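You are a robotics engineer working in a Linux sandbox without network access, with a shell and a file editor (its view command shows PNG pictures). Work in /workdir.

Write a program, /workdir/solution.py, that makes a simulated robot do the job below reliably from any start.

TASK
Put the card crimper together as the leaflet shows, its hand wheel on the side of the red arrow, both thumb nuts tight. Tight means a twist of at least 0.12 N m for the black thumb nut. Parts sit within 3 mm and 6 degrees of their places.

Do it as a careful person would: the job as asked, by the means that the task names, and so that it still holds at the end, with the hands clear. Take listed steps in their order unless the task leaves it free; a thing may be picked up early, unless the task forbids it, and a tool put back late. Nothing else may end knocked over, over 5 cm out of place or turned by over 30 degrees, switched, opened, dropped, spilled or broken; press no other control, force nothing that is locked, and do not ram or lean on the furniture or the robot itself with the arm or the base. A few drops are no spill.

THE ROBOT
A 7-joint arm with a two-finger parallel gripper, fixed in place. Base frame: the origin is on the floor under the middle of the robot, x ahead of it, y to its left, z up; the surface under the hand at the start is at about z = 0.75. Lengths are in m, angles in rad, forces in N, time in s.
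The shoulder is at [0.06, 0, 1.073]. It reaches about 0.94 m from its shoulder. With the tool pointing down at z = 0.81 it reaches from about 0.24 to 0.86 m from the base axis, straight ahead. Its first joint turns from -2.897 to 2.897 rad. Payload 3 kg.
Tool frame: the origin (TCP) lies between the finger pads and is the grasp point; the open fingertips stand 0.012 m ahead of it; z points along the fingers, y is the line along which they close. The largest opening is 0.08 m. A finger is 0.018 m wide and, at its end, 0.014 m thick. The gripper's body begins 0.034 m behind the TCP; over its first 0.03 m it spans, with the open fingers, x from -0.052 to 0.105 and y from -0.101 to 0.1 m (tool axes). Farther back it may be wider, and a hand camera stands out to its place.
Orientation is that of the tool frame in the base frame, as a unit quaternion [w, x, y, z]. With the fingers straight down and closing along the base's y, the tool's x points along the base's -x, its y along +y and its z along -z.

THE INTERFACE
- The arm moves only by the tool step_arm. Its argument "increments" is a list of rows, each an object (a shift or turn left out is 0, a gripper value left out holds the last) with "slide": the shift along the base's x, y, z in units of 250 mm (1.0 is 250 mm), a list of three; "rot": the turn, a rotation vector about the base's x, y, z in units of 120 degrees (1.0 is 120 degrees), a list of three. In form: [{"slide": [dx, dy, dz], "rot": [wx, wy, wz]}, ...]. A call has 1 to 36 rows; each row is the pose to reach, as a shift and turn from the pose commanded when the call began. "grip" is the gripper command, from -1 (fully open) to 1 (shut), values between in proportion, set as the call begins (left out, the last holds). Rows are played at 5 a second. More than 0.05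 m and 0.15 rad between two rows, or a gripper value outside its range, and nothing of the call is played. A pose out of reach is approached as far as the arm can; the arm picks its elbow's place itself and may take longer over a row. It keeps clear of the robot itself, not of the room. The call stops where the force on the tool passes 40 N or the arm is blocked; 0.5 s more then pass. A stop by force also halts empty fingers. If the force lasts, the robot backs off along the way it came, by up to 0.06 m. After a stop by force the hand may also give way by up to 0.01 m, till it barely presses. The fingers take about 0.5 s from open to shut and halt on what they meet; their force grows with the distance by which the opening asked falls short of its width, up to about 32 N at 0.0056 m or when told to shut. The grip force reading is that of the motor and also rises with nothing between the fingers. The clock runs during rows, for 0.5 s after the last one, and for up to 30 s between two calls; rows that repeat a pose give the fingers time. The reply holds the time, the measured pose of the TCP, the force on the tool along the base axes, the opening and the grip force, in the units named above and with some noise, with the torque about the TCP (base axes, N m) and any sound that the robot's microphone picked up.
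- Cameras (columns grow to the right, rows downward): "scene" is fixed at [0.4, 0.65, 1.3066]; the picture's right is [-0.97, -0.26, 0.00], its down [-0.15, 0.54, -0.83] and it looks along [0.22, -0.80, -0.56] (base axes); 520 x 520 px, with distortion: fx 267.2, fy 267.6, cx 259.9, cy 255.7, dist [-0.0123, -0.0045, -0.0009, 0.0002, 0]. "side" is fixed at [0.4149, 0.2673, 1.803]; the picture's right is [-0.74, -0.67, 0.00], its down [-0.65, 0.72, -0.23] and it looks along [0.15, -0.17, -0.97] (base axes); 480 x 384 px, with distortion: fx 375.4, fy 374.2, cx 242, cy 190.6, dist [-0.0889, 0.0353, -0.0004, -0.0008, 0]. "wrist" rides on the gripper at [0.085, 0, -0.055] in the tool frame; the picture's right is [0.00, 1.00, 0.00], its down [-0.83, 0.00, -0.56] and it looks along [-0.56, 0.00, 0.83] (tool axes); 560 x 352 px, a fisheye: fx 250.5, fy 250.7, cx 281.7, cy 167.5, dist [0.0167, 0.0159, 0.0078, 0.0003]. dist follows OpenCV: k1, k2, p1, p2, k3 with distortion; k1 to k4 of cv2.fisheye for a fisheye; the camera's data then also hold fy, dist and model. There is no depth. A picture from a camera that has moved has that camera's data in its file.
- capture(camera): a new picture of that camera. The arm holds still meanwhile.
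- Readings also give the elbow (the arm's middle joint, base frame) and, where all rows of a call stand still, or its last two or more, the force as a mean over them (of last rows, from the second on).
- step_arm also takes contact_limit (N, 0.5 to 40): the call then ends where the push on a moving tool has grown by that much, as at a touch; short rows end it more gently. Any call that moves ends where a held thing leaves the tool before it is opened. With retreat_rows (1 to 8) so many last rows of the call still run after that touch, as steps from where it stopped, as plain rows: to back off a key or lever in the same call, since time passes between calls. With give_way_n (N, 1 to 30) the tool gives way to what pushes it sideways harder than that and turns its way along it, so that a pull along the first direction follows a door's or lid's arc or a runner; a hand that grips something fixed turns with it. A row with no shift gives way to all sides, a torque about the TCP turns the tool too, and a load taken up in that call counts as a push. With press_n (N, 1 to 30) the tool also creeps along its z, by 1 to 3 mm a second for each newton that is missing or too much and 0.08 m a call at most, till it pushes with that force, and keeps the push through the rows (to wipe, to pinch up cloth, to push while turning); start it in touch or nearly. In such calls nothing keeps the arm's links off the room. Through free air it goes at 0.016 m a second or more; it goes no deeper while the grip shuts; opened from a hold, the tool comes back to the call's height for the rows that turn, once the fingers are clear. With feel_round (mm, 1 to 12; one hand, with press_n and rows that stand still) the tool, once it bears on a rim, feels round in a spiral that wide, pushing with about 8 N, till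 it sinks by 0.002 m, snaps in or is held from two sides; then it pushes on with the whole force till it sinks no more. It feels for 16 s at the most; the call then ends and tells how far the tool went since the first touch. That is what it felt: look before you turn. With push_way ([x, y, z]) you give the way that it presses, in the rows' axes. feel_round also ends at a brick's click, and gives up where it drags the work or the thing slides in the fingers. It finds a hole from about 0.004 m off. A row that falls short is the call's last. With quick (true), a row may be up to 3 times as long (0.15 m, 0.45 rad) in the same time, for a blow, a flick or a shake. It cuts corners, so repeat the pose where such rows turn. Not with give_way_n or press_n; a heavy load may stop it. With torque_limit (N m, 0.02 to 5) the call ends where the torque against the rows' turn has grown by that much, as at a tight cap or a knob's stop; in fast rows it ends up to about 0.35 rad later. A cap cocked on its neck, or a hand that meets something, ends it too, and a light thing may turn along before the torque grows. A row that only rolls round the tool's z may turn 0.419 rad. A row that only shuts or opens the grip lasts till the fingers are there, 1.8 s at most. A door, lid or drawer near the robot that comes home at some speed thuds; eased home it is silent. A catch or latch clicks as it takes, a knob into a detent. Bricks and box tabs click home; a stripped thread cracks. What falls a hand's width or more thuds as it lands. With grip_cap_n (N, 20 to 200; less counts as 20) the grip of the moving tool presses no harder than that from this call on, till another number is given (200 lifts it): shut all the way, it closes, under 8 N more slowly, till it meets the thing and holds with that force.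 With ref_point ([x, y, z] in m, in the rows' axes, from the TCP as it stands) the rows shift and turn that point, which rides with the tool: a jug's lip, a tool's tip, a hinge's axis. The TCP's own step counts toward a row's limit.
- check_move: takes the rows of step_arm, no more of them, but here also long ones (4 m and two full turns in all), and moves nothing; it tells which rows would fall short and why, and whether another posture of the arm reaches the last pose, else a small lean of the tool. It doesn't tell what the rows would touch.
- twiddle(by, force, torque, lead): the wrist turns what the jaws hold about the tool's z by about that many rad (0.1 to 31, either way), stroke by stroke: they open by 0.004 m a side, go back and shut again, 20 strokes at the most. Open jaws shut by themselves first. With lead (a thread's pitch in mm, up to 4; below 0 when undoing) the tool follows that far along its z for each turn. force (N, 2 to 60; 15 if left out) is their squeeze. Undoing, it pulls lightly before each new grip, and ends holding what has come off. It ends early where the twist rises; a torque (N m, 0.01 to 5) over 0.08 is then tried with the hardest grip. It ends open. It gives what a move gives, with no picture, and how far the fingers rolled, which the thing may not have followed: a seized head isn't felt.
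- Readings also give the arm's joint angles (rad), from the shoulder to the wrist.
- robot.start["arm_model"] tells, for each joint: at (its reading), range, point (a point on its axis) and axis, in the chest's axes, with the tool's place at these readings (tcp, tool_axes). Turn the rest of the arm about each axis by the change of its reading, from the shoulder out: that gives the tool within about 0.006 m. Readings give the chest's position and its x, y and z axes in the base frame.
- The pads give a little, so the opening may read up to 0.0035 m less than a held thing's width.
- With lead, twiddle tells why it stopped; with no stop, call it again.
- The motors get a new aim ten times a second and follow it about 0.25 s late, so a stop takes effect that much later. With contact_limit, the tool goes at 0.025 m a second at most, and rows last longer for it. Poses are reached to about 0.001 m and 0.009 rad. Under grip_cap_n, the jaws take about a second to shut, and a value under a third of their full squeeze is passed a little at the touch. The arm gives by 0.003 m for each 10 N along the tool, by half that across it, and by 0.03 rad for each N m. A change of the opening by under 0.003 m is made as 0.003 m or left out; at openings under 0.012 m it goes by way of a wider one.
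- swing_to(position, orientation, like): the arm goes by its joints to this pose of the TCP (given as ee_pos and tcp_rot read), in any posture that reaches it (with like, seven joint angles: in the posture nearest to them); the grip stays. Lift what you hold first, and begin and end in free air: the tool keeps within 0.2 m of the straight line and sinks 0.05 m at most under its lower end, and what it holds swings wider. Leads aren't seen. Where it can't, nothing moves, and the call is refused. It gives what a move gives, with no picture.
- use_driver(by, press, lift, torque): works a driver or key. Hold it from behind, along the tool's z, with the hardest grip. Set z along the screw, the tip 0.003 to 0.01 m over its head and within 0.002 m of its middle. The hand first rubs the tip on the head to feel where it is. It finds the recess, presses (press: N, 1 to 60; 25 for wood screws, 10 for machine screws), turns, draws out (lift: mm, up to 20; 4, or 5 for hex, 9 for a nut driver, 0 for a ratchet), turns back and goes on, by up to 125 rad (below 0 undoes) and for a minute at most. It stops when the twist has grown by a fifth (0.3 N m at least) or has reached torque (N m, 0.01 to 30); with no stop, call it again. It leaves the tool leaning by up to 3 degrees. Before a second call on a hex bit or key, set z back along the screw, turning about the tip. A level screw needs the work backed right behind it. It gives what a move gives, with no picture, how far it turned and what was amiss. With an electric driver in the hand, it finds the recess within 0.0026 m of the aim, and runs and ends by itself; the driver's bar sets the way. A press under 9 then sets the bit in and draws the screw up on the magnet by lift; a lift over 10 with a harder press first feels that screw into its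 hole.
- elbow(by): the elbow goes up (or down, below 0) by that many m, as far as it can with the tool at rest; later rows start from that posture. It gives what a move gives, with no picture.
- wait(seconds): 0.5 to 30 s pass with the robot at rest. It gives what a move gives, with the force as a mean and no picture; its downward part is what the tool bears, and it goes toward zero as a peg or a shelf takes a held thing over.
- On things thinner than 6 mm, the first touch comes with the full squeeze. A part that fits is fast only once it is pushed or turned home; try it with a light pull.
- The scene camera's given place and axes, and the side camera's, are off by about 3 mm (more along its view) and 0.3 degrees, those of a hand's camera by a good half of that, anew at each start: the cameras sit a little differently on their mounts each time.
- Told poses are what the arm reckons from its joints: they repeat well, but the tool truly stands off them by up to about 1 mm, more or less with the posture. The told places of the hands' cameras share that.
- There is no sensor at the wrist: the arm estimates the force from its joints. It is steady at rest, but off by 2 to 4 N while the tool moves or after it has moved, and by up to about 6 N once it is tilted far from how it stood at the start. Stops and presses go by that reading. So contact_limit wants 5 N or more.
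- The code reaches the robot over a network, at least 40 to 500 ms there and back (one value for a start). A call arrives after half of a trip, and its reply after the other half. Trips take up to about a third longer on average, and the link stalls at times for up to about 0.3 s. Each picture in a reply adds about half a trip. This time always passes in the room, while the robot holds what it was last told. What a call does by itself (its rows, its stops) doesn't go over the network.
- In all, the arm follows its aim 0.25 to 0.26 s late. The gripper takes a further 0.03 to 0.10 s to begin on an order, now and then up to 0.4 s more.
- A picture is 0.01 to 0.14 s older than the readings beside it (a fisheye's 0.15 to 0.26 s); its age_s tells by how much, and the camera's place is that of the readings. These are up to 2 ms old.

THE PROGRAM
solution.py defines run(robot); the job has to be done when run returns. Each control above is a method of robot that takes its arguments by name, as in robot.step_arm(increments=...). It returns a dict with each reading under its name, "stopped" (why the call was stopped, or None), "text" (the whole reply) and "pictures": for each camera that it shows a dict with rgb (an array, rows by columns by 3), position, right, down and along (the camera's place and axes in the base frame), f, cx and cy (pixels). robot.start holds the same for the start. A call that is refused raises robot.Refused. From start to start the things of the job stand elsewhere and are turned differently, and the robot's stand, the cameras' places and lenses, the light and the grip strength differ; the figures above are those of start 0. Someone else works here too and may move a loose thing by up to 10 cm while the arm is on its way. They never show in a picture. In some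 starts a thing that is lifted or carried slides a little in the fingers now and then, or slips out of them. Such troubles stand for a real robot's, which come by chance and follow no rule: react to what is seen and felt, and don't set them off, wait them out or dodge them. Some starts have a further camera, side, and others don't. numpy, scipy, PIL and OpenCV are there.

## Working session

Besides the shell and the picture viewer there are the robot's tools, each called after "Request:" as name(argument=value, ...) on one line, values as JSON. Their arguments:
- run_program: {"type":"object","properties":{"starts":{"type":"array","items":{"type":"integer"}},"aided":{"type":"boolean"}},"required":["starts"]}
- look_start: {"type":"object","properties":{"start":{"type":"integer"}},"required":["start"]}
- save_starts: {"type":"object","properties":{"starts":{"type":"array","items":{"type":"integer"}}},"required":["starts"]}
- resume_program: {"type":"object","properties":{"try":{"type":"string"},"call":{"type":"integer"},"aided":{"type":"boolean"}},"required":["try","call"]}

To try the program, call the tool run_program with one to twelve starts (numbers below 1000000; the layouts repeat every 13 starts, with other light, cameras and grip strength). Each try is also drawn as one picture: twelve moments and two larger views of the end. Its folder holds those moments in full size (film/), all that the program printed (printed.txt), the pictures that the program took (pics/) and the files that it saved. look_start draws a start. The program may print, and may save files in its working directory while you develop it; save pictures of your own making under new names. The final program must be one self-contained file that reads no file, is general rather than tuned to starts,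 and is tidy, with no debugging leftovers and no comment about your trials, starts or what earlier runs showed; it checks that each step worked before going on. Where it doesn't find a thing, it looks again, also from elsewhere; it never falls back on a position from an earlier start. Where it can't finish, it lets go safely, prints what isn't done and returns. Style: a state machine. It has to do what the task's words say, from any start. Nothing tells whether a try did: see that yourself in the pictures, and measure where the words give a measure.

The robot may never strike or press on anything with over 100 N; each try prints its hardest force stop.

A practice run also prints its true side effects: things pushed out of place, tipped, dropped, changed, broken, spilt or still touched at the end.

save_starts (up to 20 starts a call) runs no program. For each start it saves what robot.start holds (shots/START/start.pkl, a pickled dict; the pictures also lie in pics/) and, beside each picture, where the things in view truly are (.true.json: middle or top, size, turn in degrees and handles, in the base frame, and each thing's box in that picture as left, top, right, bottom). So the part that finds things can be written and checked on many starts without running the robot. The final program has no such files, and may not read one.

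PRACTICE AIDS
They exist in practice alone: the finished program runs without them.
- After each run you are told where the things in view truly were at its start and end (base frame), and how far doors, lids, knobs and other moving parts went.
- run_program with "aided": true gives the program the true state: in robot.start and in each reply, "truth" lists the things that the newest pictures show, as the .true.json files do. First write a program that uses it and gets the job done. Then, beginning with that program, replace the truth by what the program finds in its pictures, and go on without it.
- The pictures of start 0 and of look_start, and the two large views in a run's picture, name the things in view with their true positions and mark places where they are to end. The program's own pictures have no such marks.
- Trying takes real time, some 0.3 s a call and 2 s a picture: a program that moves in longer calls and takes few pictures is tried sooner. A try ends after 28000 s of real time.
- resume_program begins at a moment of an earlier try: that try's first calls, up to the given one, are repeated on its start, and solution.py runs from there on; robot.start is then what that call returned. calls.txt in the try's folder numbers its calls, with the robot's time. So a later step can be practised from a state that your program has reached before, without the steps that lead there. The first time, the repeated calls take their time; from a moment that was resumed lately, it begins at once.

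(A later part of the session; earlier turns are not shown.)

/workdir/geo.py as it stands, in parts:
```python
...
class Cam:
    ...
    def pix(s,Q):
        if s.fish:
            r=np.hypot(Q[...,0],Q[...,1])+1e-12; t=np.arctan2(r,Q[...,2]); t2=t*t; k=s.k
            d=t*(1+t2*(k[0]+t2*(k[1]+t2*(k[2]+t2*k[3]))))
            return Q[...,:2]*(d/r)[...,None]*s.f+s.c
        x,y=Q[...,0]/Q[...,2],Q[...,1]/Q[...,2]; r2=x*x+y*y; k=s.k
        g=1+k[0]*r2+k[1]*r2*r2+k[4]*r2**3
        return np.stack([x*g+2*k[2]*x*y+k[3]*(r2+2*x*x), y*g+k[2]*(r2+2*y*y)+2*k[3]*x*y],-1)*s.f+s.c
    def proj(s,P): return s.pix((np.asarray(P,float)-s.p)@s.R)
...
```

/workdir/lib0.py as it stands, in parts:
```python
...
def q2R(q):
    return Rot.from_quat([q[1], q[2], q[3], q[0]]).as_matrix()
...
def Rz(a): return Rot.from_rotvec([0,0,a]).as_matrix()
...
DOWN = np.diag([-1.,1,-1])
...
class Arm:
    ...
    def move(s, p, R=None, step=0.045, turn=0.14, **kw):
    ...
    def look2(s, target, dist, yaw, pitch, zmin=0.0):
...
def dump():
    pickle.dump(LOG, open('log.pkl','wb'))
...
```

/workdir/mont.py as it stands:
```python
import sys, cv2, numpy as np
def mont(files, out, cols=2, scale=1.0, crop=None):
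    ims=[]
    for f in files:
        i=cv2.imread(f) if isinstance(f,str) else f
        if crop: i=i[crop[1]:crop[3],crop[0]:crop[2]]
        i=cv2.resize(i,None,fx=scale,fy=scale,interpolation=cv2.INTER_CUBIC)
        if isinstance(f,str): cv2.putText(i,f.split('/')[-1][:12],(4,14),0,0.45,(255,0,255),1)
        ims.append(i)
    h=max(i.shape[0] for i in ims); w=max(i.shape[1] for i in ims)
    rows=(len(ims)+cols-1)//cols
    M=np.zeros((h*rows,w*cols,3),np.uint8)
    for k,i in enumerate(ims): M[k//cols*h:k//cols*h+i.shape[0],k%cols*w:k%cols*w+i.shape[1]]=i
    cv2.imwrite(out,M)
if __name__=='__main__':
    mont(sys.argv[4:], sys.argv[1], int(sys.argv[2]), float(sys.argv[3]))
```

View /workdir/v/a.png

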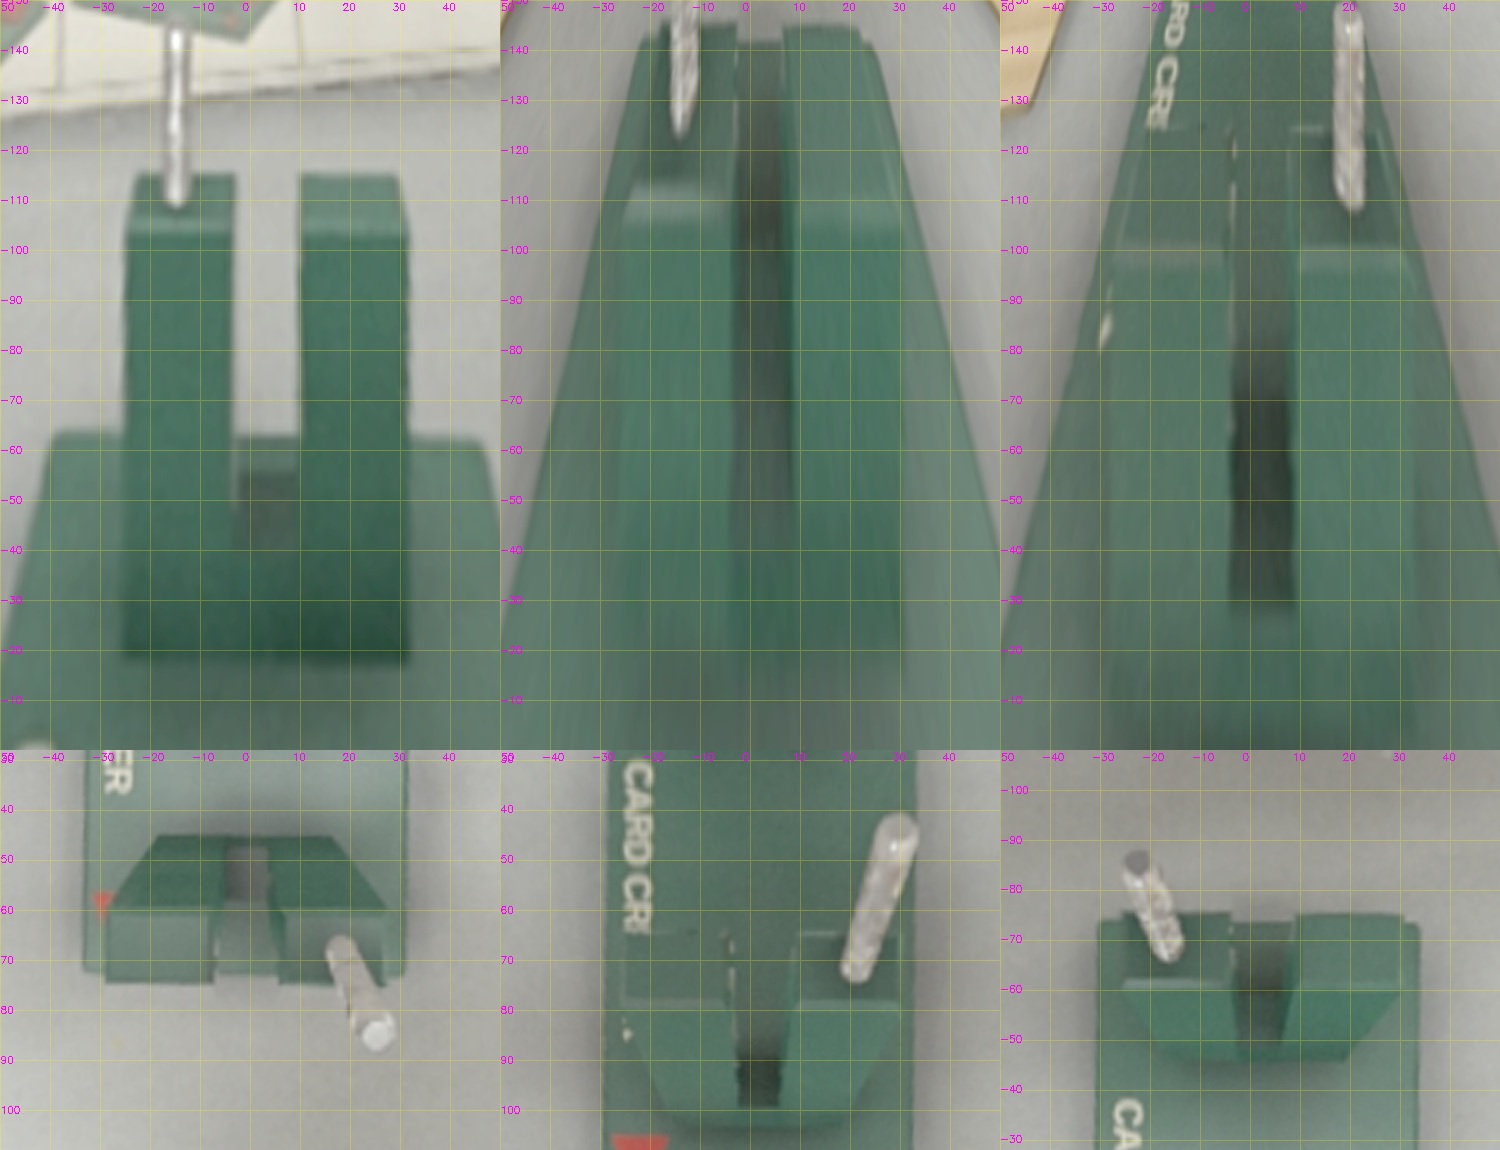

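```bash
mkdir -p /workdir/src; cd /workdir; cat > src/m0_geom.py <<'EOF'
import itertools

import cv2
import numpy as np
from scipy.spatial.transform import Rotation

# ----------------------------------------------------------------------------
# Poses and shapes
# ----------------------------------------------------------------------------

X, Y, Z = np.eye(3)
MM = 0.001
DEG = np.pi / 180


def turn(vector):
    """The rotation matrix of a rotation vector."""
    return cv2.Rodrigues(np.asarray(vector, float))[0]


def turn_vector(matrix):
    return Rotation.from_matrix(matrix).as_rotvec()


def unit(v):
    return v / (np.linalg.norm(v, axis=-1, keepdims=True) + 1e-12)


def heading(v):
    return np.arctan2(v[1], v[0])


def angle_between(a, b):
    return np.arccos(np.clip(unit(a) @ unit(b), -1, 1))


def shortest_turn(a, b):
    """The smallest rotation that takes direction a to direction b."""
    return turn(unit(np.cross(a, b)) * angle_between(a, b))


class Pose:
    """A place p and an orientation R. Pose @ Pose chains, Pose @ points maps."""

    def __init__(self, p=(0, 0, 0), R=np.eye(3)):
        self.p, self.R = np.array(p, float), np.array(R, float)

    def __matmul__(self, other):
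        if isinstance(other, Pose):
            return Pose(self.R @ other.p + self.p, self.R @ other.R)
        return np.asarray(other) @ self.R.T + self.p

    @property
    def inv(self):
        return Pose(-self.p @ self.R, self.R.T)

    def shifted(self, shift):
        return Pose(self.p + shift, self.R)

    def twisted(self, twist):
        """Shifted by twist[:3] and turned about its own origin by twist[3:]."""
        return Pose(self.p + twist[:3], turn(twist[3:]) @ self.R)

    def twist_to(self, other):
        return np.r_[other.p - self.p, turn_vector(other.R @ self.R.T)]


class Solid:
    """A convex prism along one of the axes: a box, or a rod if it has a radius."""

    def __init__(self, lo, hi, stuff=None, rod_axis=None):
        self.lo, self.hi = np.minimum(lo, hi) * MM, np.maximum(lo, hi) * MM
        self.mid, self.half = (self.lo + self.hi) / 2, (self.hi - self.lo) / 2
        self.stuff, self.rod_axis = stuff, rod_axis
        if rod_axis is not None:
            self.axis, self.u, self.v = np.roll(np.eye(3), -rod_axis, axis=0)
            self.radius, self.reach = self.half @ self.u, self.half @ self.axis

    def distance(self, points):
        """Signed distance of points from the surface."""
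        d = points - self.mid
        if self.rod_axis is None:
            q = np.abs(d) - self.half
        else:
            q = np.stack([np.abs(d @ self.axis) - self.reach,
                          np.hypot(d @ self.u, d @ self.v) - self.radius], -1)
        return np.linalg.norm(np.maximum(q, 0), axis=-1) + np.minimum(q.max(-1), 0)

    def entry(self, eye, rays, grow=0.0):
        """How far along each unit ray from eye the solid begins (inf if it is missed)."""
        o = eye - self.mid
        rays = np.where(np.abs(rays) < 1e-9, 1e-9, rays)
        a, b = (-self.half - grow - o) / rays, (self.half + grow - o) / rays
        near, far = np.minimum(a, b).max(-1), np.maximum(a, b).min(-1)
        if self.rod_axis is not None:
            ou, ov, du, dv = o @ self.u, o @ self.v, rays @ self.u, rays @ self.v
            qa, qb = du * du + dv * dv, ou * du + ov * dv
            disc = qb * qb - qa * (ou * ou + ov * ov - (self.radius + grow) ** 2)
            root = np.sqrt(np.maximum(disc, 0))
            near = np.maximum(near, (-qb - root) / qa)
            far = np.where(disc > 0, np.minimum(far, (-qb + root) / qa), -1)
        return np.where((near < far) & (far > 0), near, np.inf)

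    def ring(self, count):
        a = np.arange(count)[:, None] * 2 * np.pi / count
        return np.cos(a) * self.u + np.sin(a) * self.v

    def edges(self, spacing):
        """Rows of point, tangent and the two face normals along the sharp edges."""
        rows = []
        if self.rod_axis is not None:
            for out in self.ring(max(12, int(round(2 * np.pi * self.radius / spacing)))):
                for side in (-1, 1):
                    point = self.mid + out * self.radius + side * self.reach * self.axis
                    rows.append((point, np.cross(self.axis, out), out, side * self.axis))
            return rows
        for k in range(3):
            along, u, v = np.roll(np.eye(3), -k, axis=0)
            for s in spread(self.half[k], spacing):
                for a, b in itertools.product((-1, 1), repeat=2):
                    rows.append((self.mid + s * along + (a * u + b * v) * self.half,
                                 along, a * u, b * v))
        return rows

    def flanks(self, eye, spacing):
        """Points and tangents on the two lines that bound a rod as seen from eye."""
        o = eye - self.mid
        o = o - (o @ self.axis) * self.axis
        c = self.radius / (np.linalg.norm(o) + 1e-9)
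        if c >= 1:
            return np.zeros((0, 3)), np.zeros((0, 3))
        across = np.sqrt(1 - c * c) * np.cross(self.axis, unit(o))
        line = self.mid + spread(self.reach, spacing)[:, None] * self.axis
        points = np.vstack([line + self.radius * (c * unit(o) + s * across) for s in (-1, 1)])
        return points, np.tile(self.axis, (len(points), 1))

    def skin(self, spacing):
        """Points all over the surface."""
        counts = np.maximum(2, np.ceil(2 * self.half / spacing).astype(int) + 1)
        grid = np.stack(np.meshgrid(*[np.linspace(-1, 1, n) for n in counts]), -1).reshape(-1, 3)
        grid = grid[np.abs(grid).max(1) > 0.999]
        if self.rod_axis is not None:
            a, b = grid @ self.u, grid @ self.v
            scale = np.maximum(np.abs(a), np.abs(b)) / (np.hypot(a, b) + 1e-9)
            grid = grid * np.where(self.axis > 0, 1, scale[:, None])
        return self.mid + grid * self.half


def spread(half, spacing):
    """Evenly spread places between -half and half that keep off the ends."""
    count = max(1, int(round(2 * half / spacing)))
    return ((np.arange(count) + 0.5) / count * 2 - 1) * half


def box(xs, ys, zs, stuff=None):
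    """A box from its spans in mm."""
    return Solid(*np.array([xs, ys, zs], float).T, stuff)


def rod(axis, span, radius, stuff=None, at=(0, 0, 0)):
    """A cylinder along an axis (0 to 2), in mm."""
    lo, hi = np.array(at, float) - radius, np.array(at, float) + radius
    lo[axis], hi[axis] = span
    return Solid(lo, hi, stuff, axis)


class Shape:
    """A rigid thing made of solids, with bores given as rods."""

    def __init__(self, solids, spacing=3 * MM, bores=()):
        self.solids, self.spacing, self.bores = solids, spacing, bores
        rows = np.array([row for s in solids for row in s.edges(spacing)])
        point, n1, n2 = rows[:, 0], 0.3 * MM * rows[:, 2], 0.3 * MM * rows[:, 3]
        a, b, c = (self.distance(point + d) < 0 for d in (n1 - n2, n2 - n1, n1 + n2))
        rows = rows[(a == b) & ~a & ~c | (a != b) & c]
        self.edge_points, self.edge_tangents = rows[:, 0], rows[:, 1]
        self.rims = np.array([row for s in bores for row in s.edges(spacing / 2)]).reshape(-1, 4, 3)
        self.skin = np.vstack([s.skin(2 * spacing) for s in solids])
        self.radius = np.linalg.norm(self.skin, axis=1).max()

    def distance(self, points):
        return np.min([s.distance(points) for s in self.solids], axis=0)

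    def cast(self, eye, rays, grow=0.0):
        """The distance along each ray to the shape, and the index of the solid met (or -1)."""
        entries = np.array([s.entry(eye, rays, grow) for s in self.solids])
        depth = entries.min(0)
        return depth, np.where(np.isfinite(depth), entries.argmin(0), -1)

    def outline(self, eye):
        """Points and tangents of all lines that may show from eye, and which are bore rims."""
        parts = [(self.edge_points, self.edge_tangents)]
        parts += [s.flanks(eye, self.spacing) for s in self.solids if s.rod_axis is not None]
        rims = self.rims[np.sum(unit(eye - self.rims[:, 0]) * self.rims[:, 3], 1) > 0.3]
        points = np.vstack([p for p, _ in parts] + [rims[:, 0]])
        tangents = np.vstack([t for _, t in parts] + [rims[:, 1]])
        return points, tangents, np.arange(len(points)) >= len(points) - len(rims)
EOF
cat > dev.py <<'EOF'
import sys, pickle, json, glob, time
sys.path.insert(0,'/workdir')
import numpy as np, cv2
from mont import mont
def load(*names):
    g={}
    for n in names: exec(compile(open(f'/workdir/src/{n}.py').read(),n,'exec'),g)
    return g
EOF
cat > fitdims.py <<'EOF'
from dev import *
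globals().update(load('m0_geom'))
from geo import Cam, q2R
FING=Shape([box((-11,11),(s*37,s*58),(-12,14)) for s in (1,-1)]+[box((-13,13),(s*44,s*75),(-36,-8)) for s in (1,-1)]+[box((-30,30),(-105,105),(-100,-33))])
class V:
    def __init__(s,e):
        s.c=Cam(e['pic']); s.told=Pose(s.c.p,s.c.R); s.tool=Pose(e['ee'],q2R(e['q']))
        s.im=cv2.GaussianBlur(e['pic']['rgb'].astype(np.float32),(0,0),0.6)
        s.im=np.sqrt(s.im+4)*16
    def eye(s,m): return s.told@Pose(m[:3],turn(m[3:]))
def measure(v,m,shape,pose,reach):
    E=v.eye(m); eye=pose.inv@E.p
    P,T,rim=shape.outline(eye)
    d=np.linalg.norm(P-eye,axis=1); rays=(P-eye)/d[:,None]
    ok=shape.cast(eye,rays,-0.0002)[0]>d
    W=pose@P
    ok&=FING.cast(v.tool.inv@E.p,unit(W-E.p)@v.tool.R)[0]>d
    uv=v.c.pix(E.inv@W); t=v.c.pix(E.inv@(pose@(P+T*1e-4)))-uv
    ok&=np.linalg.norm(t,axis=1)>0.2*1e-4*250/d
    t=unit(t); n=np.c_[-t[:,1],t[:,0]]
    ok&=(uv[:,0]>10)&(uv[:,0]<550)&(uv[:,1]>8)&(uv[:,1]<344)&(np.linalg.norm(uv-v.c.c,axis=1)<275)
    idx=np.nonzero(ok)[0]
    if len(idx)==0: return None
    uv,n,t=uv[idx],n[idx],t[idx]
    ss=np.arange(-reach-1.5,reach+1.51,0.5)
    prof=0
    for k in (-1,0,1):
        q=(uv[:,None]+ss[None,:,None]*n[:,None]+k*t[:,None]).astype(np.float32)
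        prof=prof+cv2.remap(v.im,q[...,0],q[...,1],cv2.INTER_CUBIC)/3
    g=np.linalg.norm(prof[:,2:]-prof[:,:-2],axis=2); s2=ss[1:-1]
    pk=(g[:,1:-1]>=g[:,:-2])&(g[:,1:-1]>g[:,2:])
    sc=np.where(pk,g[:,1:-1],0)*np.exp(-0.5*(s2[1:-1]/reach)**2)
    j=sc.argmax(1)+1; i=np.arange(len(j))
    a,b,c=g[i,j-1],g[i,j],g[i,j+1]
    off=s2[j]+0.5*np.clip(0.5*(a-c)/(a-2*b+c-1e-9),-1,1)
    good=(sc.max(1)>4)
    w=np.minimum(b/15,1)**2
    return idx[good],(uv+off[:,None]*n)[good],n[good],w[good]
def fit(views,make,dims,free,pose,m,posefree,mfree,reaches=(6,5,4,3,2,2,1.5,1.5),sp=2.5*MM,verbose=True):
    import builtins
    for reach in reaches:
        shape=make(dims,sp)
        M=[measure(v,m,shape,pose,reach) for v in views]
        # anchor points to solids so that they follow the dimensions
        anchors=[]
        for v,mm in zip(views,M):
            if mm is None: anchors.append(None); continue
            P=shape.outline(pose.inv@v.eye(m).p)[0][mm[0]]
            allS=list(shape.solids)+list(shape.bores)
            def edge_d(s):
                q=np.sort(np.abs(np.abs((P-s.mid))-s.half),axis=1)
                return np.abs(s.distance(P))+ (q[:,1]*0.01 if s.rod_axis is None else 0)
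            k=np.argmin([edge_d(s) for s in allS],axis=0)
            mid=np.array([s.mid for s in allS]); half=np.array([s.half for s in allS])
            anchors.append((k,(P-mid[k])/half[k]))
        def unpack(x):
            d=dict(dims)
            for k,nm in enumerate(free): d[nm]=dims[nm]+x[k]
            tw=np.zeros(6); tw[posefree]=x[len(free):len(free)+len(posefree)]*1e-3
            mm=m.copy(); mm[mfree]+=x[len(free)+len(posefree):]*1e-3
            return d,pose.twisted(tw),mm
        def res(x):
            d,p,mm=unpack(x); so,bo=make(d,None); allS=list(so)+list(bo)
            mid=np.array([s.mid for s in allS]); half=np.array([s.half for s in allS])
            out=[]
            for v,q,a in zip(views,M,anchors):
                if q is None: continue
                P=mid[a[0]]+a[1]*half[a[0]]
                out.append(np.sum((v.c.pix(v.eye(mm).inv@(p@P))-q[1])*q[2],1))
            return np.concatenate(out)
        w0=np.concatenate([q[3] for q in M if q is not None])
        n=len(free)+len(posefree)+len(mfree); x=np.zeros(n); r=res(x)
        J=np.array([(res(x+0.01*e)-r)/0.01 for e in np.eye(n)]).T
        for it in range(6):
            w=w0/(1+((r+J@x)/(0.3*reach))**2)
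            x=-np.linalg.solve(J.T@(J*w[:,None])+1e-2*np.eye(n),J.T@(w*r))
        dims,pose,m=unpack(x)
    rr=r+J@x
    if verbose:
        print({k:round(float(dims[k]),2) for k in free}); print('pose',np.round(pose.p,4),np.round(np.degrees(heading(pose.R[:,0])),2),np.round(pose.R[:,2],3),'mount',np.round(m*1e3,2),'mad',np.median(np.abs(rr)).round(3),len(rr))
    return dims,pose,m
def draw(v,m,shape,pose,scale=5,size=None):
    q=measure(v,m,shape,pose,1.5); E=v.eye(m)
    P=shape.outline(pose.inv@E.p)[0][q[0]]; uv=v.c.pix(E.inv@(pose@P))
    c=(uv.min(0)+uv.max(0))/2; h=(uv.max(0)-uv.min(0)).max()/2+8 if size is None else size
    scale=250/h
    A=np.array([[scale,0,250-c[0]*scale],[0,scale,250-c[1]*scale]])
    im=cv2.warpAffine(np.clip((v.c.rgb[...,::-1]/255.)**0.7*270,0,255).astype(np.uint8),A,(500,500),flags=cv2.INTER_CUBIC)
    for p in uv: cv2.circle(im,tuple(np.round((p*scale+A[:,2])*16).astype(int)),16,(255,0,255),-1,cv2.LINE_AA,4)
    return im
def frame(d,sp):
    so=[box((-d['L'],d['L']),(-d['W'],d['W']),(0,d['H']))]
    for s in (1,-1):
        xs=(s*d['xi'],s*d['xo'])
        so+=[box(xs,(k*d['yi'],k*d['yo']),(d['H'],d['top'])) for k in (1,-1)]
        so+=[box(xs,(-d['yi'],d['yi']),(d['H'],d['bot'])), rod(2,(d['top'],d['st']),d['sr'],at=(s*d['sx'],s*d['sy'],0))]
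    return Shape(so,sp) if sp else (so,[])
if __name__=='__main__':
    L=pickle.load(open('runs/005_start4/log.pkl','rb')); views=[V(e) for e in L]
    d=dict(L=110,W=55,H=16,xi=60,xo=75,yi=6.3,yo=28,top=104,bot=45,st=141,sr=3,sx=67.5,sy=18)
    pose=Pose([0.565,0.007,0.75],turn(Z*169*DEG)); m=np.zeros(6)
    d,pose,m=fit(views[:24],frame,d,[],pose,m,[0,1,2,5],[0,1,2,3,4,5])
    for it in range(2): d,pose,m=fit(views[:24],frame,d,list(d),pose,m,[0,1,5],[0,1,2,3,4,5],reaches=(3,2,2,1.5,1.5))
    pickle.dump((d,pose.p,pose.R,m),open('v/fr.pkl','wb'))
    for k in range(24):
        _,p,_=fit(views[k:k+1],frame,d,[],pose,m,[0,1,2,5],[],reaches=(2,1.5),verbose=False)
        print(k,np.round(pose.twist_to(p)*1e3,2))
    mont([draw(views[k],m,frame(d,2.5*MM),pose) for k in (0,3,6,11,13,20)],'v/a.png',3)
EOF
time python3 fitdims.py
```

```text
{}
pose [0.565  0.0063 0.7493] 169.0 [0. 0. 1.] mount [ 0.08  5.69 -1.38 15.46  8.09 -7.82] mad 0.665 13547
{'L': 109.5, 'W': 54.36, 'H': 14.06, 'xi': 62.07, 'xo': 77.82, 'yi': 6.58, 'yo': 28.81, 'top': 102.21, 'bot': 37.67, 'st': 137.56, 'sr': 3.0, 'sx': 69.85, 'sy': 18.93}
pose [0.5652 0.0063 0.7493] 168.91 [0. 0. 1.] mount [ 1.1   1.17  1.    1.17  4.61 -8.06] mad 0.412 17237
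{'L': 109.51, 'W': 54.37, 'H': 14.07, 'xi': 62.07, 'xo': 77.82, 'yi': 6.58, 'yo': 28.81, 'top': 102.23, 'bot': 37.67, 'st': 139.29, 'sr': 3.02, 'sx': 69.87, 'sy': 18.89}
pose [0.5652 0.0063 0.7493] 168.91 [0. 0. 1.] mount [ 1.09  1.19  0.98  1.25  4.66 -8.03] mad 0.413 17321
0 [-0.13  0.08  0.28  0.    0.   -0.05]
1 [0.62 1.37 1.06 0.   0.   2.8 ]
2 [ 0.16 -0.    0.5   0.    0.   -2.31]
3 [ 0.28  0.33  0.82  0.    0.   -0.76]
4 [-0.07  0.73  0.82  0.    0.   -0.56]
5 [ 0.86  1.78  1.19  0.    0.   -0.81]
6 [ 0.29  0.12  1.07  0.    0.   -1.46]
7 [0.31 0.67 0.98 0.   0.   0.87]
8 [ 0.5   0.78  0.98  0.    0.   -1.98]
9 [ 0.21 -0.76 -0.03  0.    0.   -0.62]
10 [ 0.2  -0.62  0.45  0.    0.   -1.62]
11 [-0.04  0.01 -0.19  0.    0.    1.22]
12 [-0.03 -0.09 -0.23  0.    0.   -0.34]
13 [-0.12 -0.19  0.04  0.    0.   -1.47]
14 [ 0.38 -0.16 -0.35  0.    0.   -0.04]
15 [-0.23  0.12  0.11  0.    0.    0.22]
16 [-0.39  0.12 -0.35  0.    0.    0.14]
17 [-0.07 -0.14 -0.21  0.    0.    1.93]
18 [-0.43 -0.13 -0.42  0.    0.    4.01]
19 [-0.23  0.44  0.2   0.    0.   -2.64]
20 [-0.08 -0.15 -0.19  0.    0.   -3.15]
21 [-0.18 -0.04  0.01  0.    0.   -0.5 ]
22 [-0.02 -0.03 -0.07  0.    0.   -0.97]
23 [-0.18 -0.06 -0.28  0.    0.   -1.  ]
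real	0m10.881s
user	0m11.610s
sys	0m0.419s
```

```bash
cd /workdir; cat > fit2.py <<'EOF'
from fitdims import *
L=pickle.load(open('runs/005_start4/log.pkl','rb')); views=[V(e) for e in L]
d,p,R,m=pickle.load(open('v/fr.pkl','rb')); pose=Pose(p,R)
def relocal(vs,make,d,pose,m,dof=[0,1,2,3,4,5]):
    for v in vs:
        _,p,_=fit([v],make,d,[],pose,m,dof,[],reaches=(3,2,1.5),verbose=False)
        C=pose@p.inv; v.told=C@v.told; v.tool=C@v.tool
for it in range(2):
    relocal(views[:24],frame,d,pose,m)
    d,pose,m=fit(views[:24],frame,d,list(d),pose,m,[],[],reaches=(2,1.5,1.5))
def block(d,sp):
    so=[box((-d['cx'],d['cx']),(-d['cy'],d['cy']),(-15,d['top']))]+[box((s*d['cx'],s*d['fx']),(-d['fy'],d['fy']),(d['fz'],d['top'])) for s in (1,-1)]
    return Shape(so,sp) if sp else (so,[])
def nut(d,sp):
    so=[rod(2,(-d['h0'],d['h']),d['r'])]; bo=[rod(2,(-d['h0'],d['h']),d['b'])]
    return Shape(so,sp,bo) if sp else (so,bo)
def bridge(d,sp):
    so=[box((-d['L'],d['L']),(-d['W'],d['W']),(-d['h0'],5))]; bo=[rod(2,(-d['h0'],5),d['b'],at=(s*d['sx'],s*d['sy'],0)) for s in (1,-1)]
    return Shape(so,sp,bo) if sp else (so,bo)
db=dict(cx=9,cy=5.5,top=15,fx=11.5,fy=9.5,fz=-3); pb=Pose([0.61,-0.204,0.773],turn(Z*114*DEG))
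vs=views[24:32]
db,pb,_=fit(vs,block,db,[],pb,m,[0,1,2,5],[],sp=1.5*MM)
for it in range(3):
    relocal(vs,block,db,pb,m,[0,1]); db,pb,_=fit(vs,block,db,list(db),pb,m,[0,1,2,5],[],reaches=(3,2,1.5),sp=1.5*MM)
dn=dict(h0=8.5,h=8.5,r=14,b=3); pn=Pose([0.596,-0.254,0.7665])
dn,pn,_=fit(vs,nut,dn,[],pn,m,[0,1,2],[],sp=1.5*MM)
dn,pn,_=fit(vs,nut,dn,list(dn),pn,m,[0,1],[],reaches=(3,2,1.5),sp=1.5*MM)
dr=dict(L=88,W=28,h0=5,b=4,sx=70,sy=19); pr=Pose([0.71,-0.249,0.771],turn(Z*-94*DEG)); vs2=views[32:]
dr,pr,_=fit(vs2,bridge,dr,[],pr,m,[0,1,2,5],[])
for it in range(2):
    relocal(vs2,bridge,dr,pr,m,[0,1,5]); dr,pr,_=fit(vs2,bridge,dr,list(dr),pr,m,[0,1,2,5],[],reaches=(3,2,1.5))
mont([draw(views[k],m,frame(d,2.5*MM),pose) for k in (3,11,20)]+[draw(vs[k],m,block(db,1.5*MM),pb) for k in (1,4,7)]+[draw(vs[k],m,nut(dn,1.5*MM),pn) for k in (4,5)]+[draw(vs2[0],m,bridge(dr,2.5*MM),pr)],'v/a.png',3,0.85)
EOF
time python3 fit2.py
```

```text
{'L': 109.42, 'W': 54.43, 'H': 14.08, 'xi': 62.1, 'xo': 77.85, 'yi': 6.56, 'yo': 28.79, 'top': 102.11, 'bot': 37.45, 'st': 139.61, 'sr': 3.05, 'sx': 69.93, 'sy': 18.93}
pose [0.5652 0.0063 0.7493] 168.91 [0. 0. 1.] mount [ 1.09  1.19  0.98  1.25  4.66 -8.03] mad 0.239 17653
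{'L': 109.38, 'W': 54.44, 'H': 14.09, 'xi': 62.12, 'xo': 77.86, 'yi': 6.55, 'yo': 28.8, 'top': 102.03, 'bot': 37.43, 'st': 139.6, 'sr': 3.05, 'sx': 69.97, 'sy': 18.96}
pose [0.5652 0.0063 0.7493] 168.91 [0. 0. 1.] mount [ 1.09  1.19  0.98  1.25  4.66 -8.03] mad 0.235 17663
{}
pose [ 0.6102 -0.2039  0.7713] 114.67 [0. 0. 1.] mount [ 1.09  1.19  0.98  1.25  4.66 -8.03] mad 0.567 1325
{'cx': 8.6, 'cy': 5.92, 'top': 14.06, 'fx': 11.46, 'fy': 9.27, 'fz': -2.1}
pose [ 0.6102 -0.2038  0.7721] 114.35 [0. 0. 1.] mount [ 1.09  1.19  0.98  1.25  4.66 -8.03] mad 0.293 1273
{'cx': 8.59, 'cy': 5.91, 'top': 14.13, 'fx': 11.47, 'fy': 9.22, 'fz': -2.13}
pose [ 0.6102 -0.2038  0.772 ] 114.3 [0. 0. 1.] mount [ 1.09  1.19  0.98  1.25  4.66 -8.03] mad 0.252 1251
{'cx': 8.59, 'cy': 5.9, 'top': 14.14, 'fx': 11.47, 'fy': 9.21, 'fz': -2.14}
pose [ 0.6102 -0.2038  0.772 ] 114.3 [0. 0. 1.] mount [ 1.09  1.19  0.98  1.25  4.66 -8.03] mad 0.247 1250
{}
pose [ 0.5962 -0.254   0.7643] 0.0 [0. 0. 1.] mount [ 1.09  1.19  0.98  1.25  4.66 -8.03] mad 0.642 948
{'h0': 2.96, 'h': 8.87, 'r': 13.57, 'b': 3.0}
pose [ 0.5962 -0.254   0.7643] 0.0 [0. 0. 1.] mount [ 1.09  1.19  0.98  1.25  4.66 -8.03] mad 0.232 997
{}
pose [ 0.7105 -0.2492  0.7691] -93.38 [0. 0. 1.] mount [ 1.09  1.19  0.98  1.25  4.66 -8.03] mad 0.536 1687
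{'L': 87.92, 'W': 27.9, 'h0': 4.6, 'b': 3.45, 'sx': 69.97, 'sy': 18.99}
pose [ 0.7106 -0.2491  0.7688] -93.4 [0. 0. 1.] mount [ 1.09  1.19  0.98  1.25  4.66 -8.03] mad 0.162 1665
{'L': 87.85, 'W': 27.89, 'h0': 4.62, 'b': 3.42, 'sx': 69.94, 'sy': 19.01}
pose [ 0.7106 -0.2491  0.7687] -93.4 [0. 0. 1.] mount [ 1.09  1.19  0.98  1.25  4.66 -8.03] mad 0.16 1664
real	0m12.002s
user	0m11.822s
sys	0m0.392s
```

View /workdir/v/a.png

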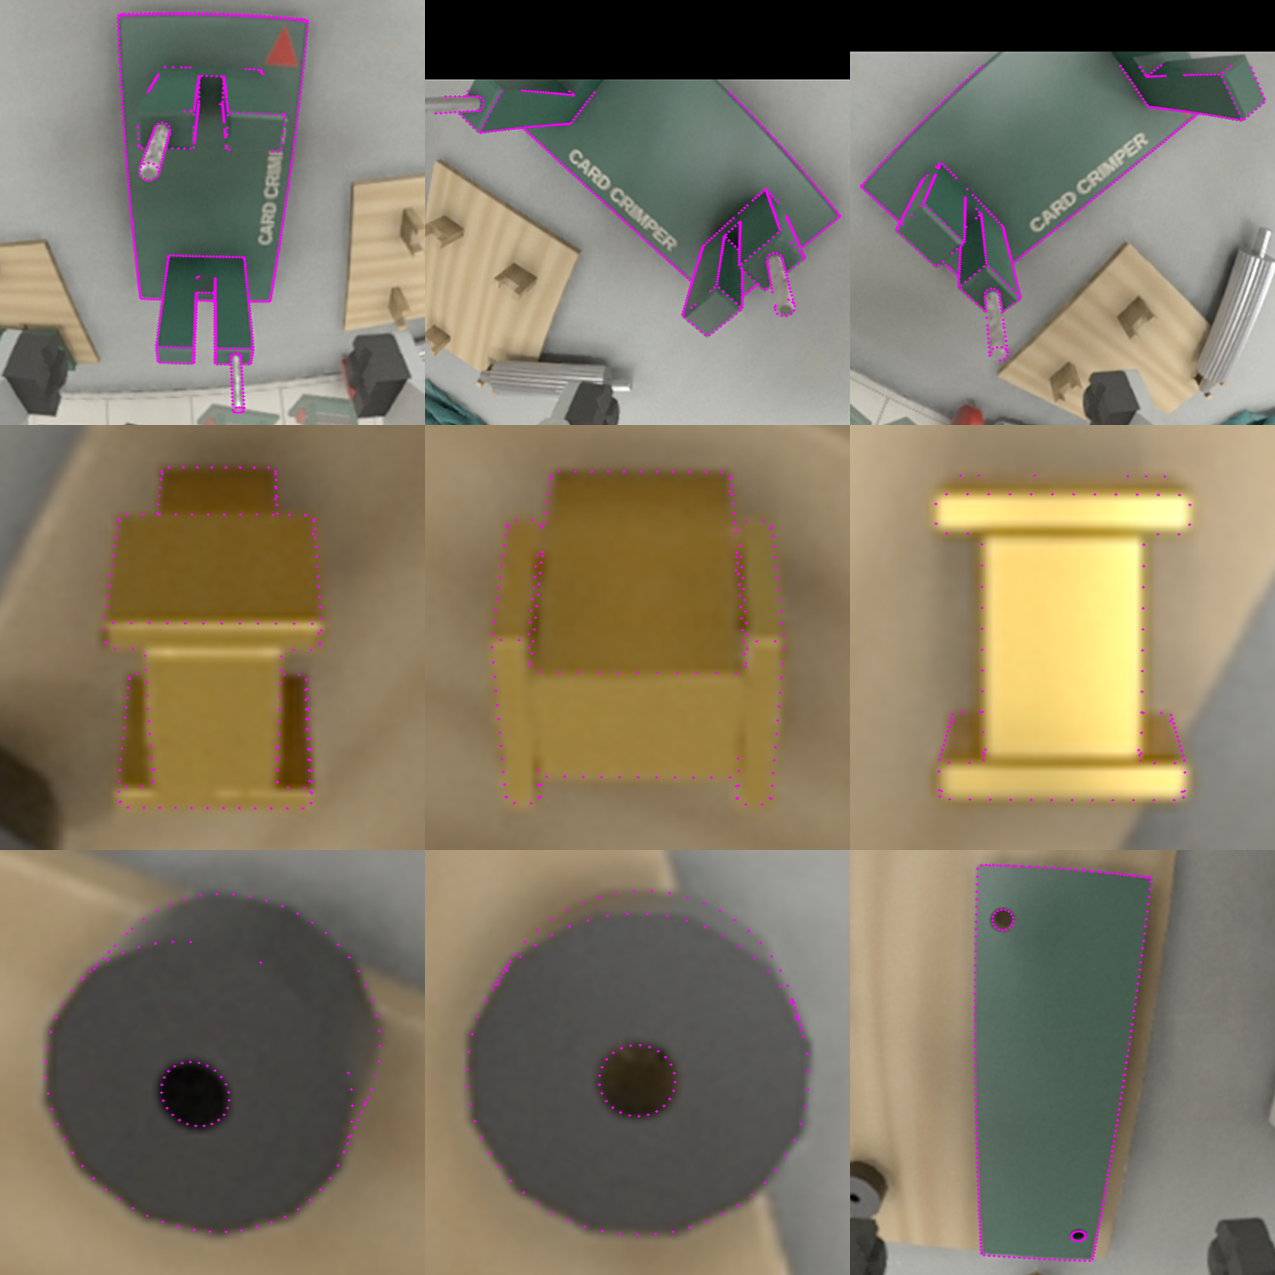

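```bash
cd /workdir; cat lib0.py > solution.py; cat >> solution.py <<'EOF'

def run(robot):
    a = Arm(robot)
    D = np.radians
    r = a.move([0.55,0.0,1.05])
    N = np.array([0.655,0.055,0.763])
    for yaw,pitch in [(-70,30),(-30,45),(0,10),(10,50),(50,40),(90,30),(140,30)]:
        a.look2(N,0.13,D(yaw),D(pitch),0.86 if abs(yaw)>20 else 0.82)
    a.move([0.6,0.0,1.0],Rz(D(40))@DOWN)
    B = np.array([0.568,-0.031,0.759])
    for yaw,pitch in [(90,30),(45,40),(0,15)]:
        a.look2(B,0.13,D(yaw),D(pitch),0.83)
    a.move([0.6,0.0,1.0],Rz(D(40))@DOWN)
    a.move([0.6,0.4,1.0],Rz(D(40))@DOWN)
    W = np.array([0.721,0.463,0.785])
    for yaw,pitch in [(10,35),(10,55),(55,45),(100,45),(-35,45)]:
        a.look2(W,0.2,D(yaw),D(pitch),0.86)
    W = np.array([0.598,0.476,0.776])
    for yaw,pitch in [(-25,35),(20,45),(65,15),(65,50),(110,40),(155,40)]:
        a.look2(W,0.19,D(yaw),D(pitch),0.86)
    a.move([0.55,0.4,1.05],Rz(D(40))@DOWN)
    dump()
EOF
```

```text
(no output)
```

Request:
run_program(starts=[3], aided=true)

```text
start 3: the program ran to its end; ended at 76 s after 68 calls; force stops 1, the hardest at 40 N; side effects: none; picture: runs/007_start3/film.png
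truly, at the start (base frame, m): crimper frame middle [0.671, 0.196, 0.82], turned 91.0 degrees; hand wheel roller middle [0.721, 0.463, 0.785], turned -80.0 degrees; plain roller middle [0.598, 0.476, 0.776], turned 155.0 degrees; brass pressure block middle [0.568, -0.031, 0.759], turned -94.0 degrees; brass pressure block middle [0.668, -0.172, 0.773], turned 147.0 degrees; crimper bridge middle [0.727, -0.078, 0.771], turned -92.0 degrees; black thumb nut middle [0.684, 0.052, 0.758], turned 178.0 degrees; black thumb nut middle [0.648, 0.056, 0.763], turned -9.0 degrees; bridge board middle [0.687, -0.077, 0.758], turned -92.0 degrees
truly, at the end (base frame, m): crimper frame middle [0.666, 0.2, 0.82], turned 88.0 degrees; hand wheel roller middle [0.721, 0.463, 0.785], turned -80.0 degrees; plain roller middle [0.598, 0.476, 0.776], turned 155.0 degrees; brass pressure block middle [0.568, -0.031, 0.759], turned -94.0 degrees; brass pressure block middle [0.668, -0.172, 0.773], turned 147.0 degrees; crimper bridge middle [0.727, -0.078, 0.771], turned -92.0 degrees; black thumb nut middle [0.684, 0.052, 0.758], turned 178.0 degrees; black thumb nut middle [0.648, 0.056, 0.763], turned -9.0 degrees; roller cradle middle [0.679, 0.457, 0.769], turned -80.0 degrees; teal t-shirt middle [0.675, 0.731, 0.782], its own corners (two of the hem, then the upper outer ends) [[0.754, 0.735, 0.751], [0.682, 0.727, 0.751], [0.626, 0.829, 0.751], [0.73, 0.654, 0.751]], the middle of its top edge [0.591, 0.754, 0.755], 20% lying open
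look [0.651 0.065 0.86 ] [0.6517, 0.0649, 0.8598] [0.187, 0.45, -0.091, 2.033, 0.175, 0.686, 1.192]
look [0.619 0.076 0.86 ] [0.6209, 0.073, 0.8613] [0.271, 0.346, -0.133, 2.269, -0.204, 0.389, 0.869]
stopped stopped in row 5: the force on the tool passed its limit at 40 N (the readings are from after the stop); the commanded pose is now the measured one
look [0.685 0.055 0.82 ] [0.6512, 0.0664, 0.8501] [0.052, 0.492, 0.058, 1.979, -0.012, 0.759, 0.332]
look [0.648 0.054 0.82 ] [0.6493, 0.054, 0.8204] [-0.017, 0.489, 0.091, 2.236, -0.129, 0.152, 0.033]
look [0.636 0.032 0.86 ] [0.6372, 0.0318, 0.8602] [-0.351, 0.415, 0.386, 2.171, -0.168, 0.52, -0.705]
look [0.655 0.044 0.86 ] [0.6564, 0.0442, 0.8599] [-0.314, 0.49, 0.41, 2.025, -0.422, 0.705, -1.166]
look [0.663 0.048 0.86 ] [0.6642, 0.0479, 0.8605] [-0.466, 0.531, 0.56, 2.033, -0.539, 0.651, -1.967]
look [ 0.568 -0.027  0.83 ] [0.5689, -0.0262, 0.8301] [-0.485, 0.358, 0.408, 2.351, -0.469, 0.49, -1.232]
look [ 0.562 -0.037  0.83 ] [0.5629, -0.0365, 0.8301] [-0.503, 0.332, 0.386, 2.424, -0.148, 0.346, -0.763]
look [ 0.59  -0.031  0.83 ] [0.5903, -0.0308, 0.8301] [-0.225, 0.497, 0.178, 2.011, -0.127, 0.984, 0.058]
look [0.692 0.458 0.895] [0.6931, 0.4582, 0.8946] [0.442, 1.004, 0.333, 1.009, -0.311, 1.168, 0.592]
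look [0.657 0.452 0.878] [0.6578, 0.4515, 0.8778] [0.503, 0.731, 0.183, 1.602, -0.553, 0.557, 0.906]
look [0.694 0.424 0.888] [0.6949, 0.4237, 0.8879] [0.192, 0.867, 0.517, 1.401, -0.433, 0.81, -0.147]
look [0.729 0.416 0.888] [0.7303, 0.4155, 0.888] [0.131, 1.084, 0.688, 1.065, -0.483, 1.086, -1.018]
look [0.682 0.49  0.888] [0.6828, 0.4907, 0.8881] [0.632, 1.021, 0.133, 0.967, -0.325, 1.136, 1.47]
look [0.577 0.486 0.878] [0.5781, 0.4858, 0.8776] [0.511, 0.74, 0.304, 1.518, -0.267, 0.923, 1.363]
look [0.56  0.462 0.872] [0.5604, 0.4625, 0.8721] [0.405, 0.623, 0.379, 1.806, -0.494, 0.632, 0.761]
look [0.603 0.488 0.88 ] [0.6045, 0.4876, 0.8795] [0.581, 1.15, 0.436, 0.756, -0.499, 1.625, -0.216]
look [0.577 0.432 0.868] [0.5783, 0.4317, 0.868] [0.077, 0.679, 0.625, 1.895, -0.51, 0.483, -0.138]
look [0.609 0.446 0.875] [0.6102, 0.4454, 0.8752] [0.072, 0.869, 0.75, 1.548, -0.578, 0.934, -0.927]
look [0.627 0.462 0.875] [0.6287, 0.4621, 0.875] [0.112, 1.026, 0.831, 1.304, -0.663, 1.147, -1.714]
```

```bash
cd /workdir; cat > fit3.py <<'EOF'
from fitdims import *
L=pickle.load(open('runs/007_start3/log.pkl','rb')); views=[V(e) for e in L]
def relocal(vs,make,d,pose,m,dof=[0,1,2,3,4,5],reaches=(3,2,1.5)):
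    for v in vs:
        _,p,_=fit([v],make,d,[],pose,m,dof,[],reaches=reaches,verbose=False)
        C=pose@p.inv; v.told=C@v.told; v.tool=C@v.tool
def crop(v,P,h):
    c=v.c.proj(P); s=200/h
    return cv2.warpAffine(np.clip((v.c.rgb[...,::-1]/255.)**0.55*270,0,255).astype(np.uint8),np.array([[s,0,200-c[0]*s],[0,s,200-c[1]*s]]),(400,400),flags=cv2.INTER_CUBIC)
mont([crop(views[k],[0.655,0.055,0.763],60) for k in (0,3,4,5)]+[crop(views[k],[0.721,0.463,0.785],135) for k in (10,12)]+[crop(views[k],[0.598,0.476,0.776],125) for k in (17,19)],'v/a.png',4)
EOF
python3 fit3.py
```

```text
(no output)
```

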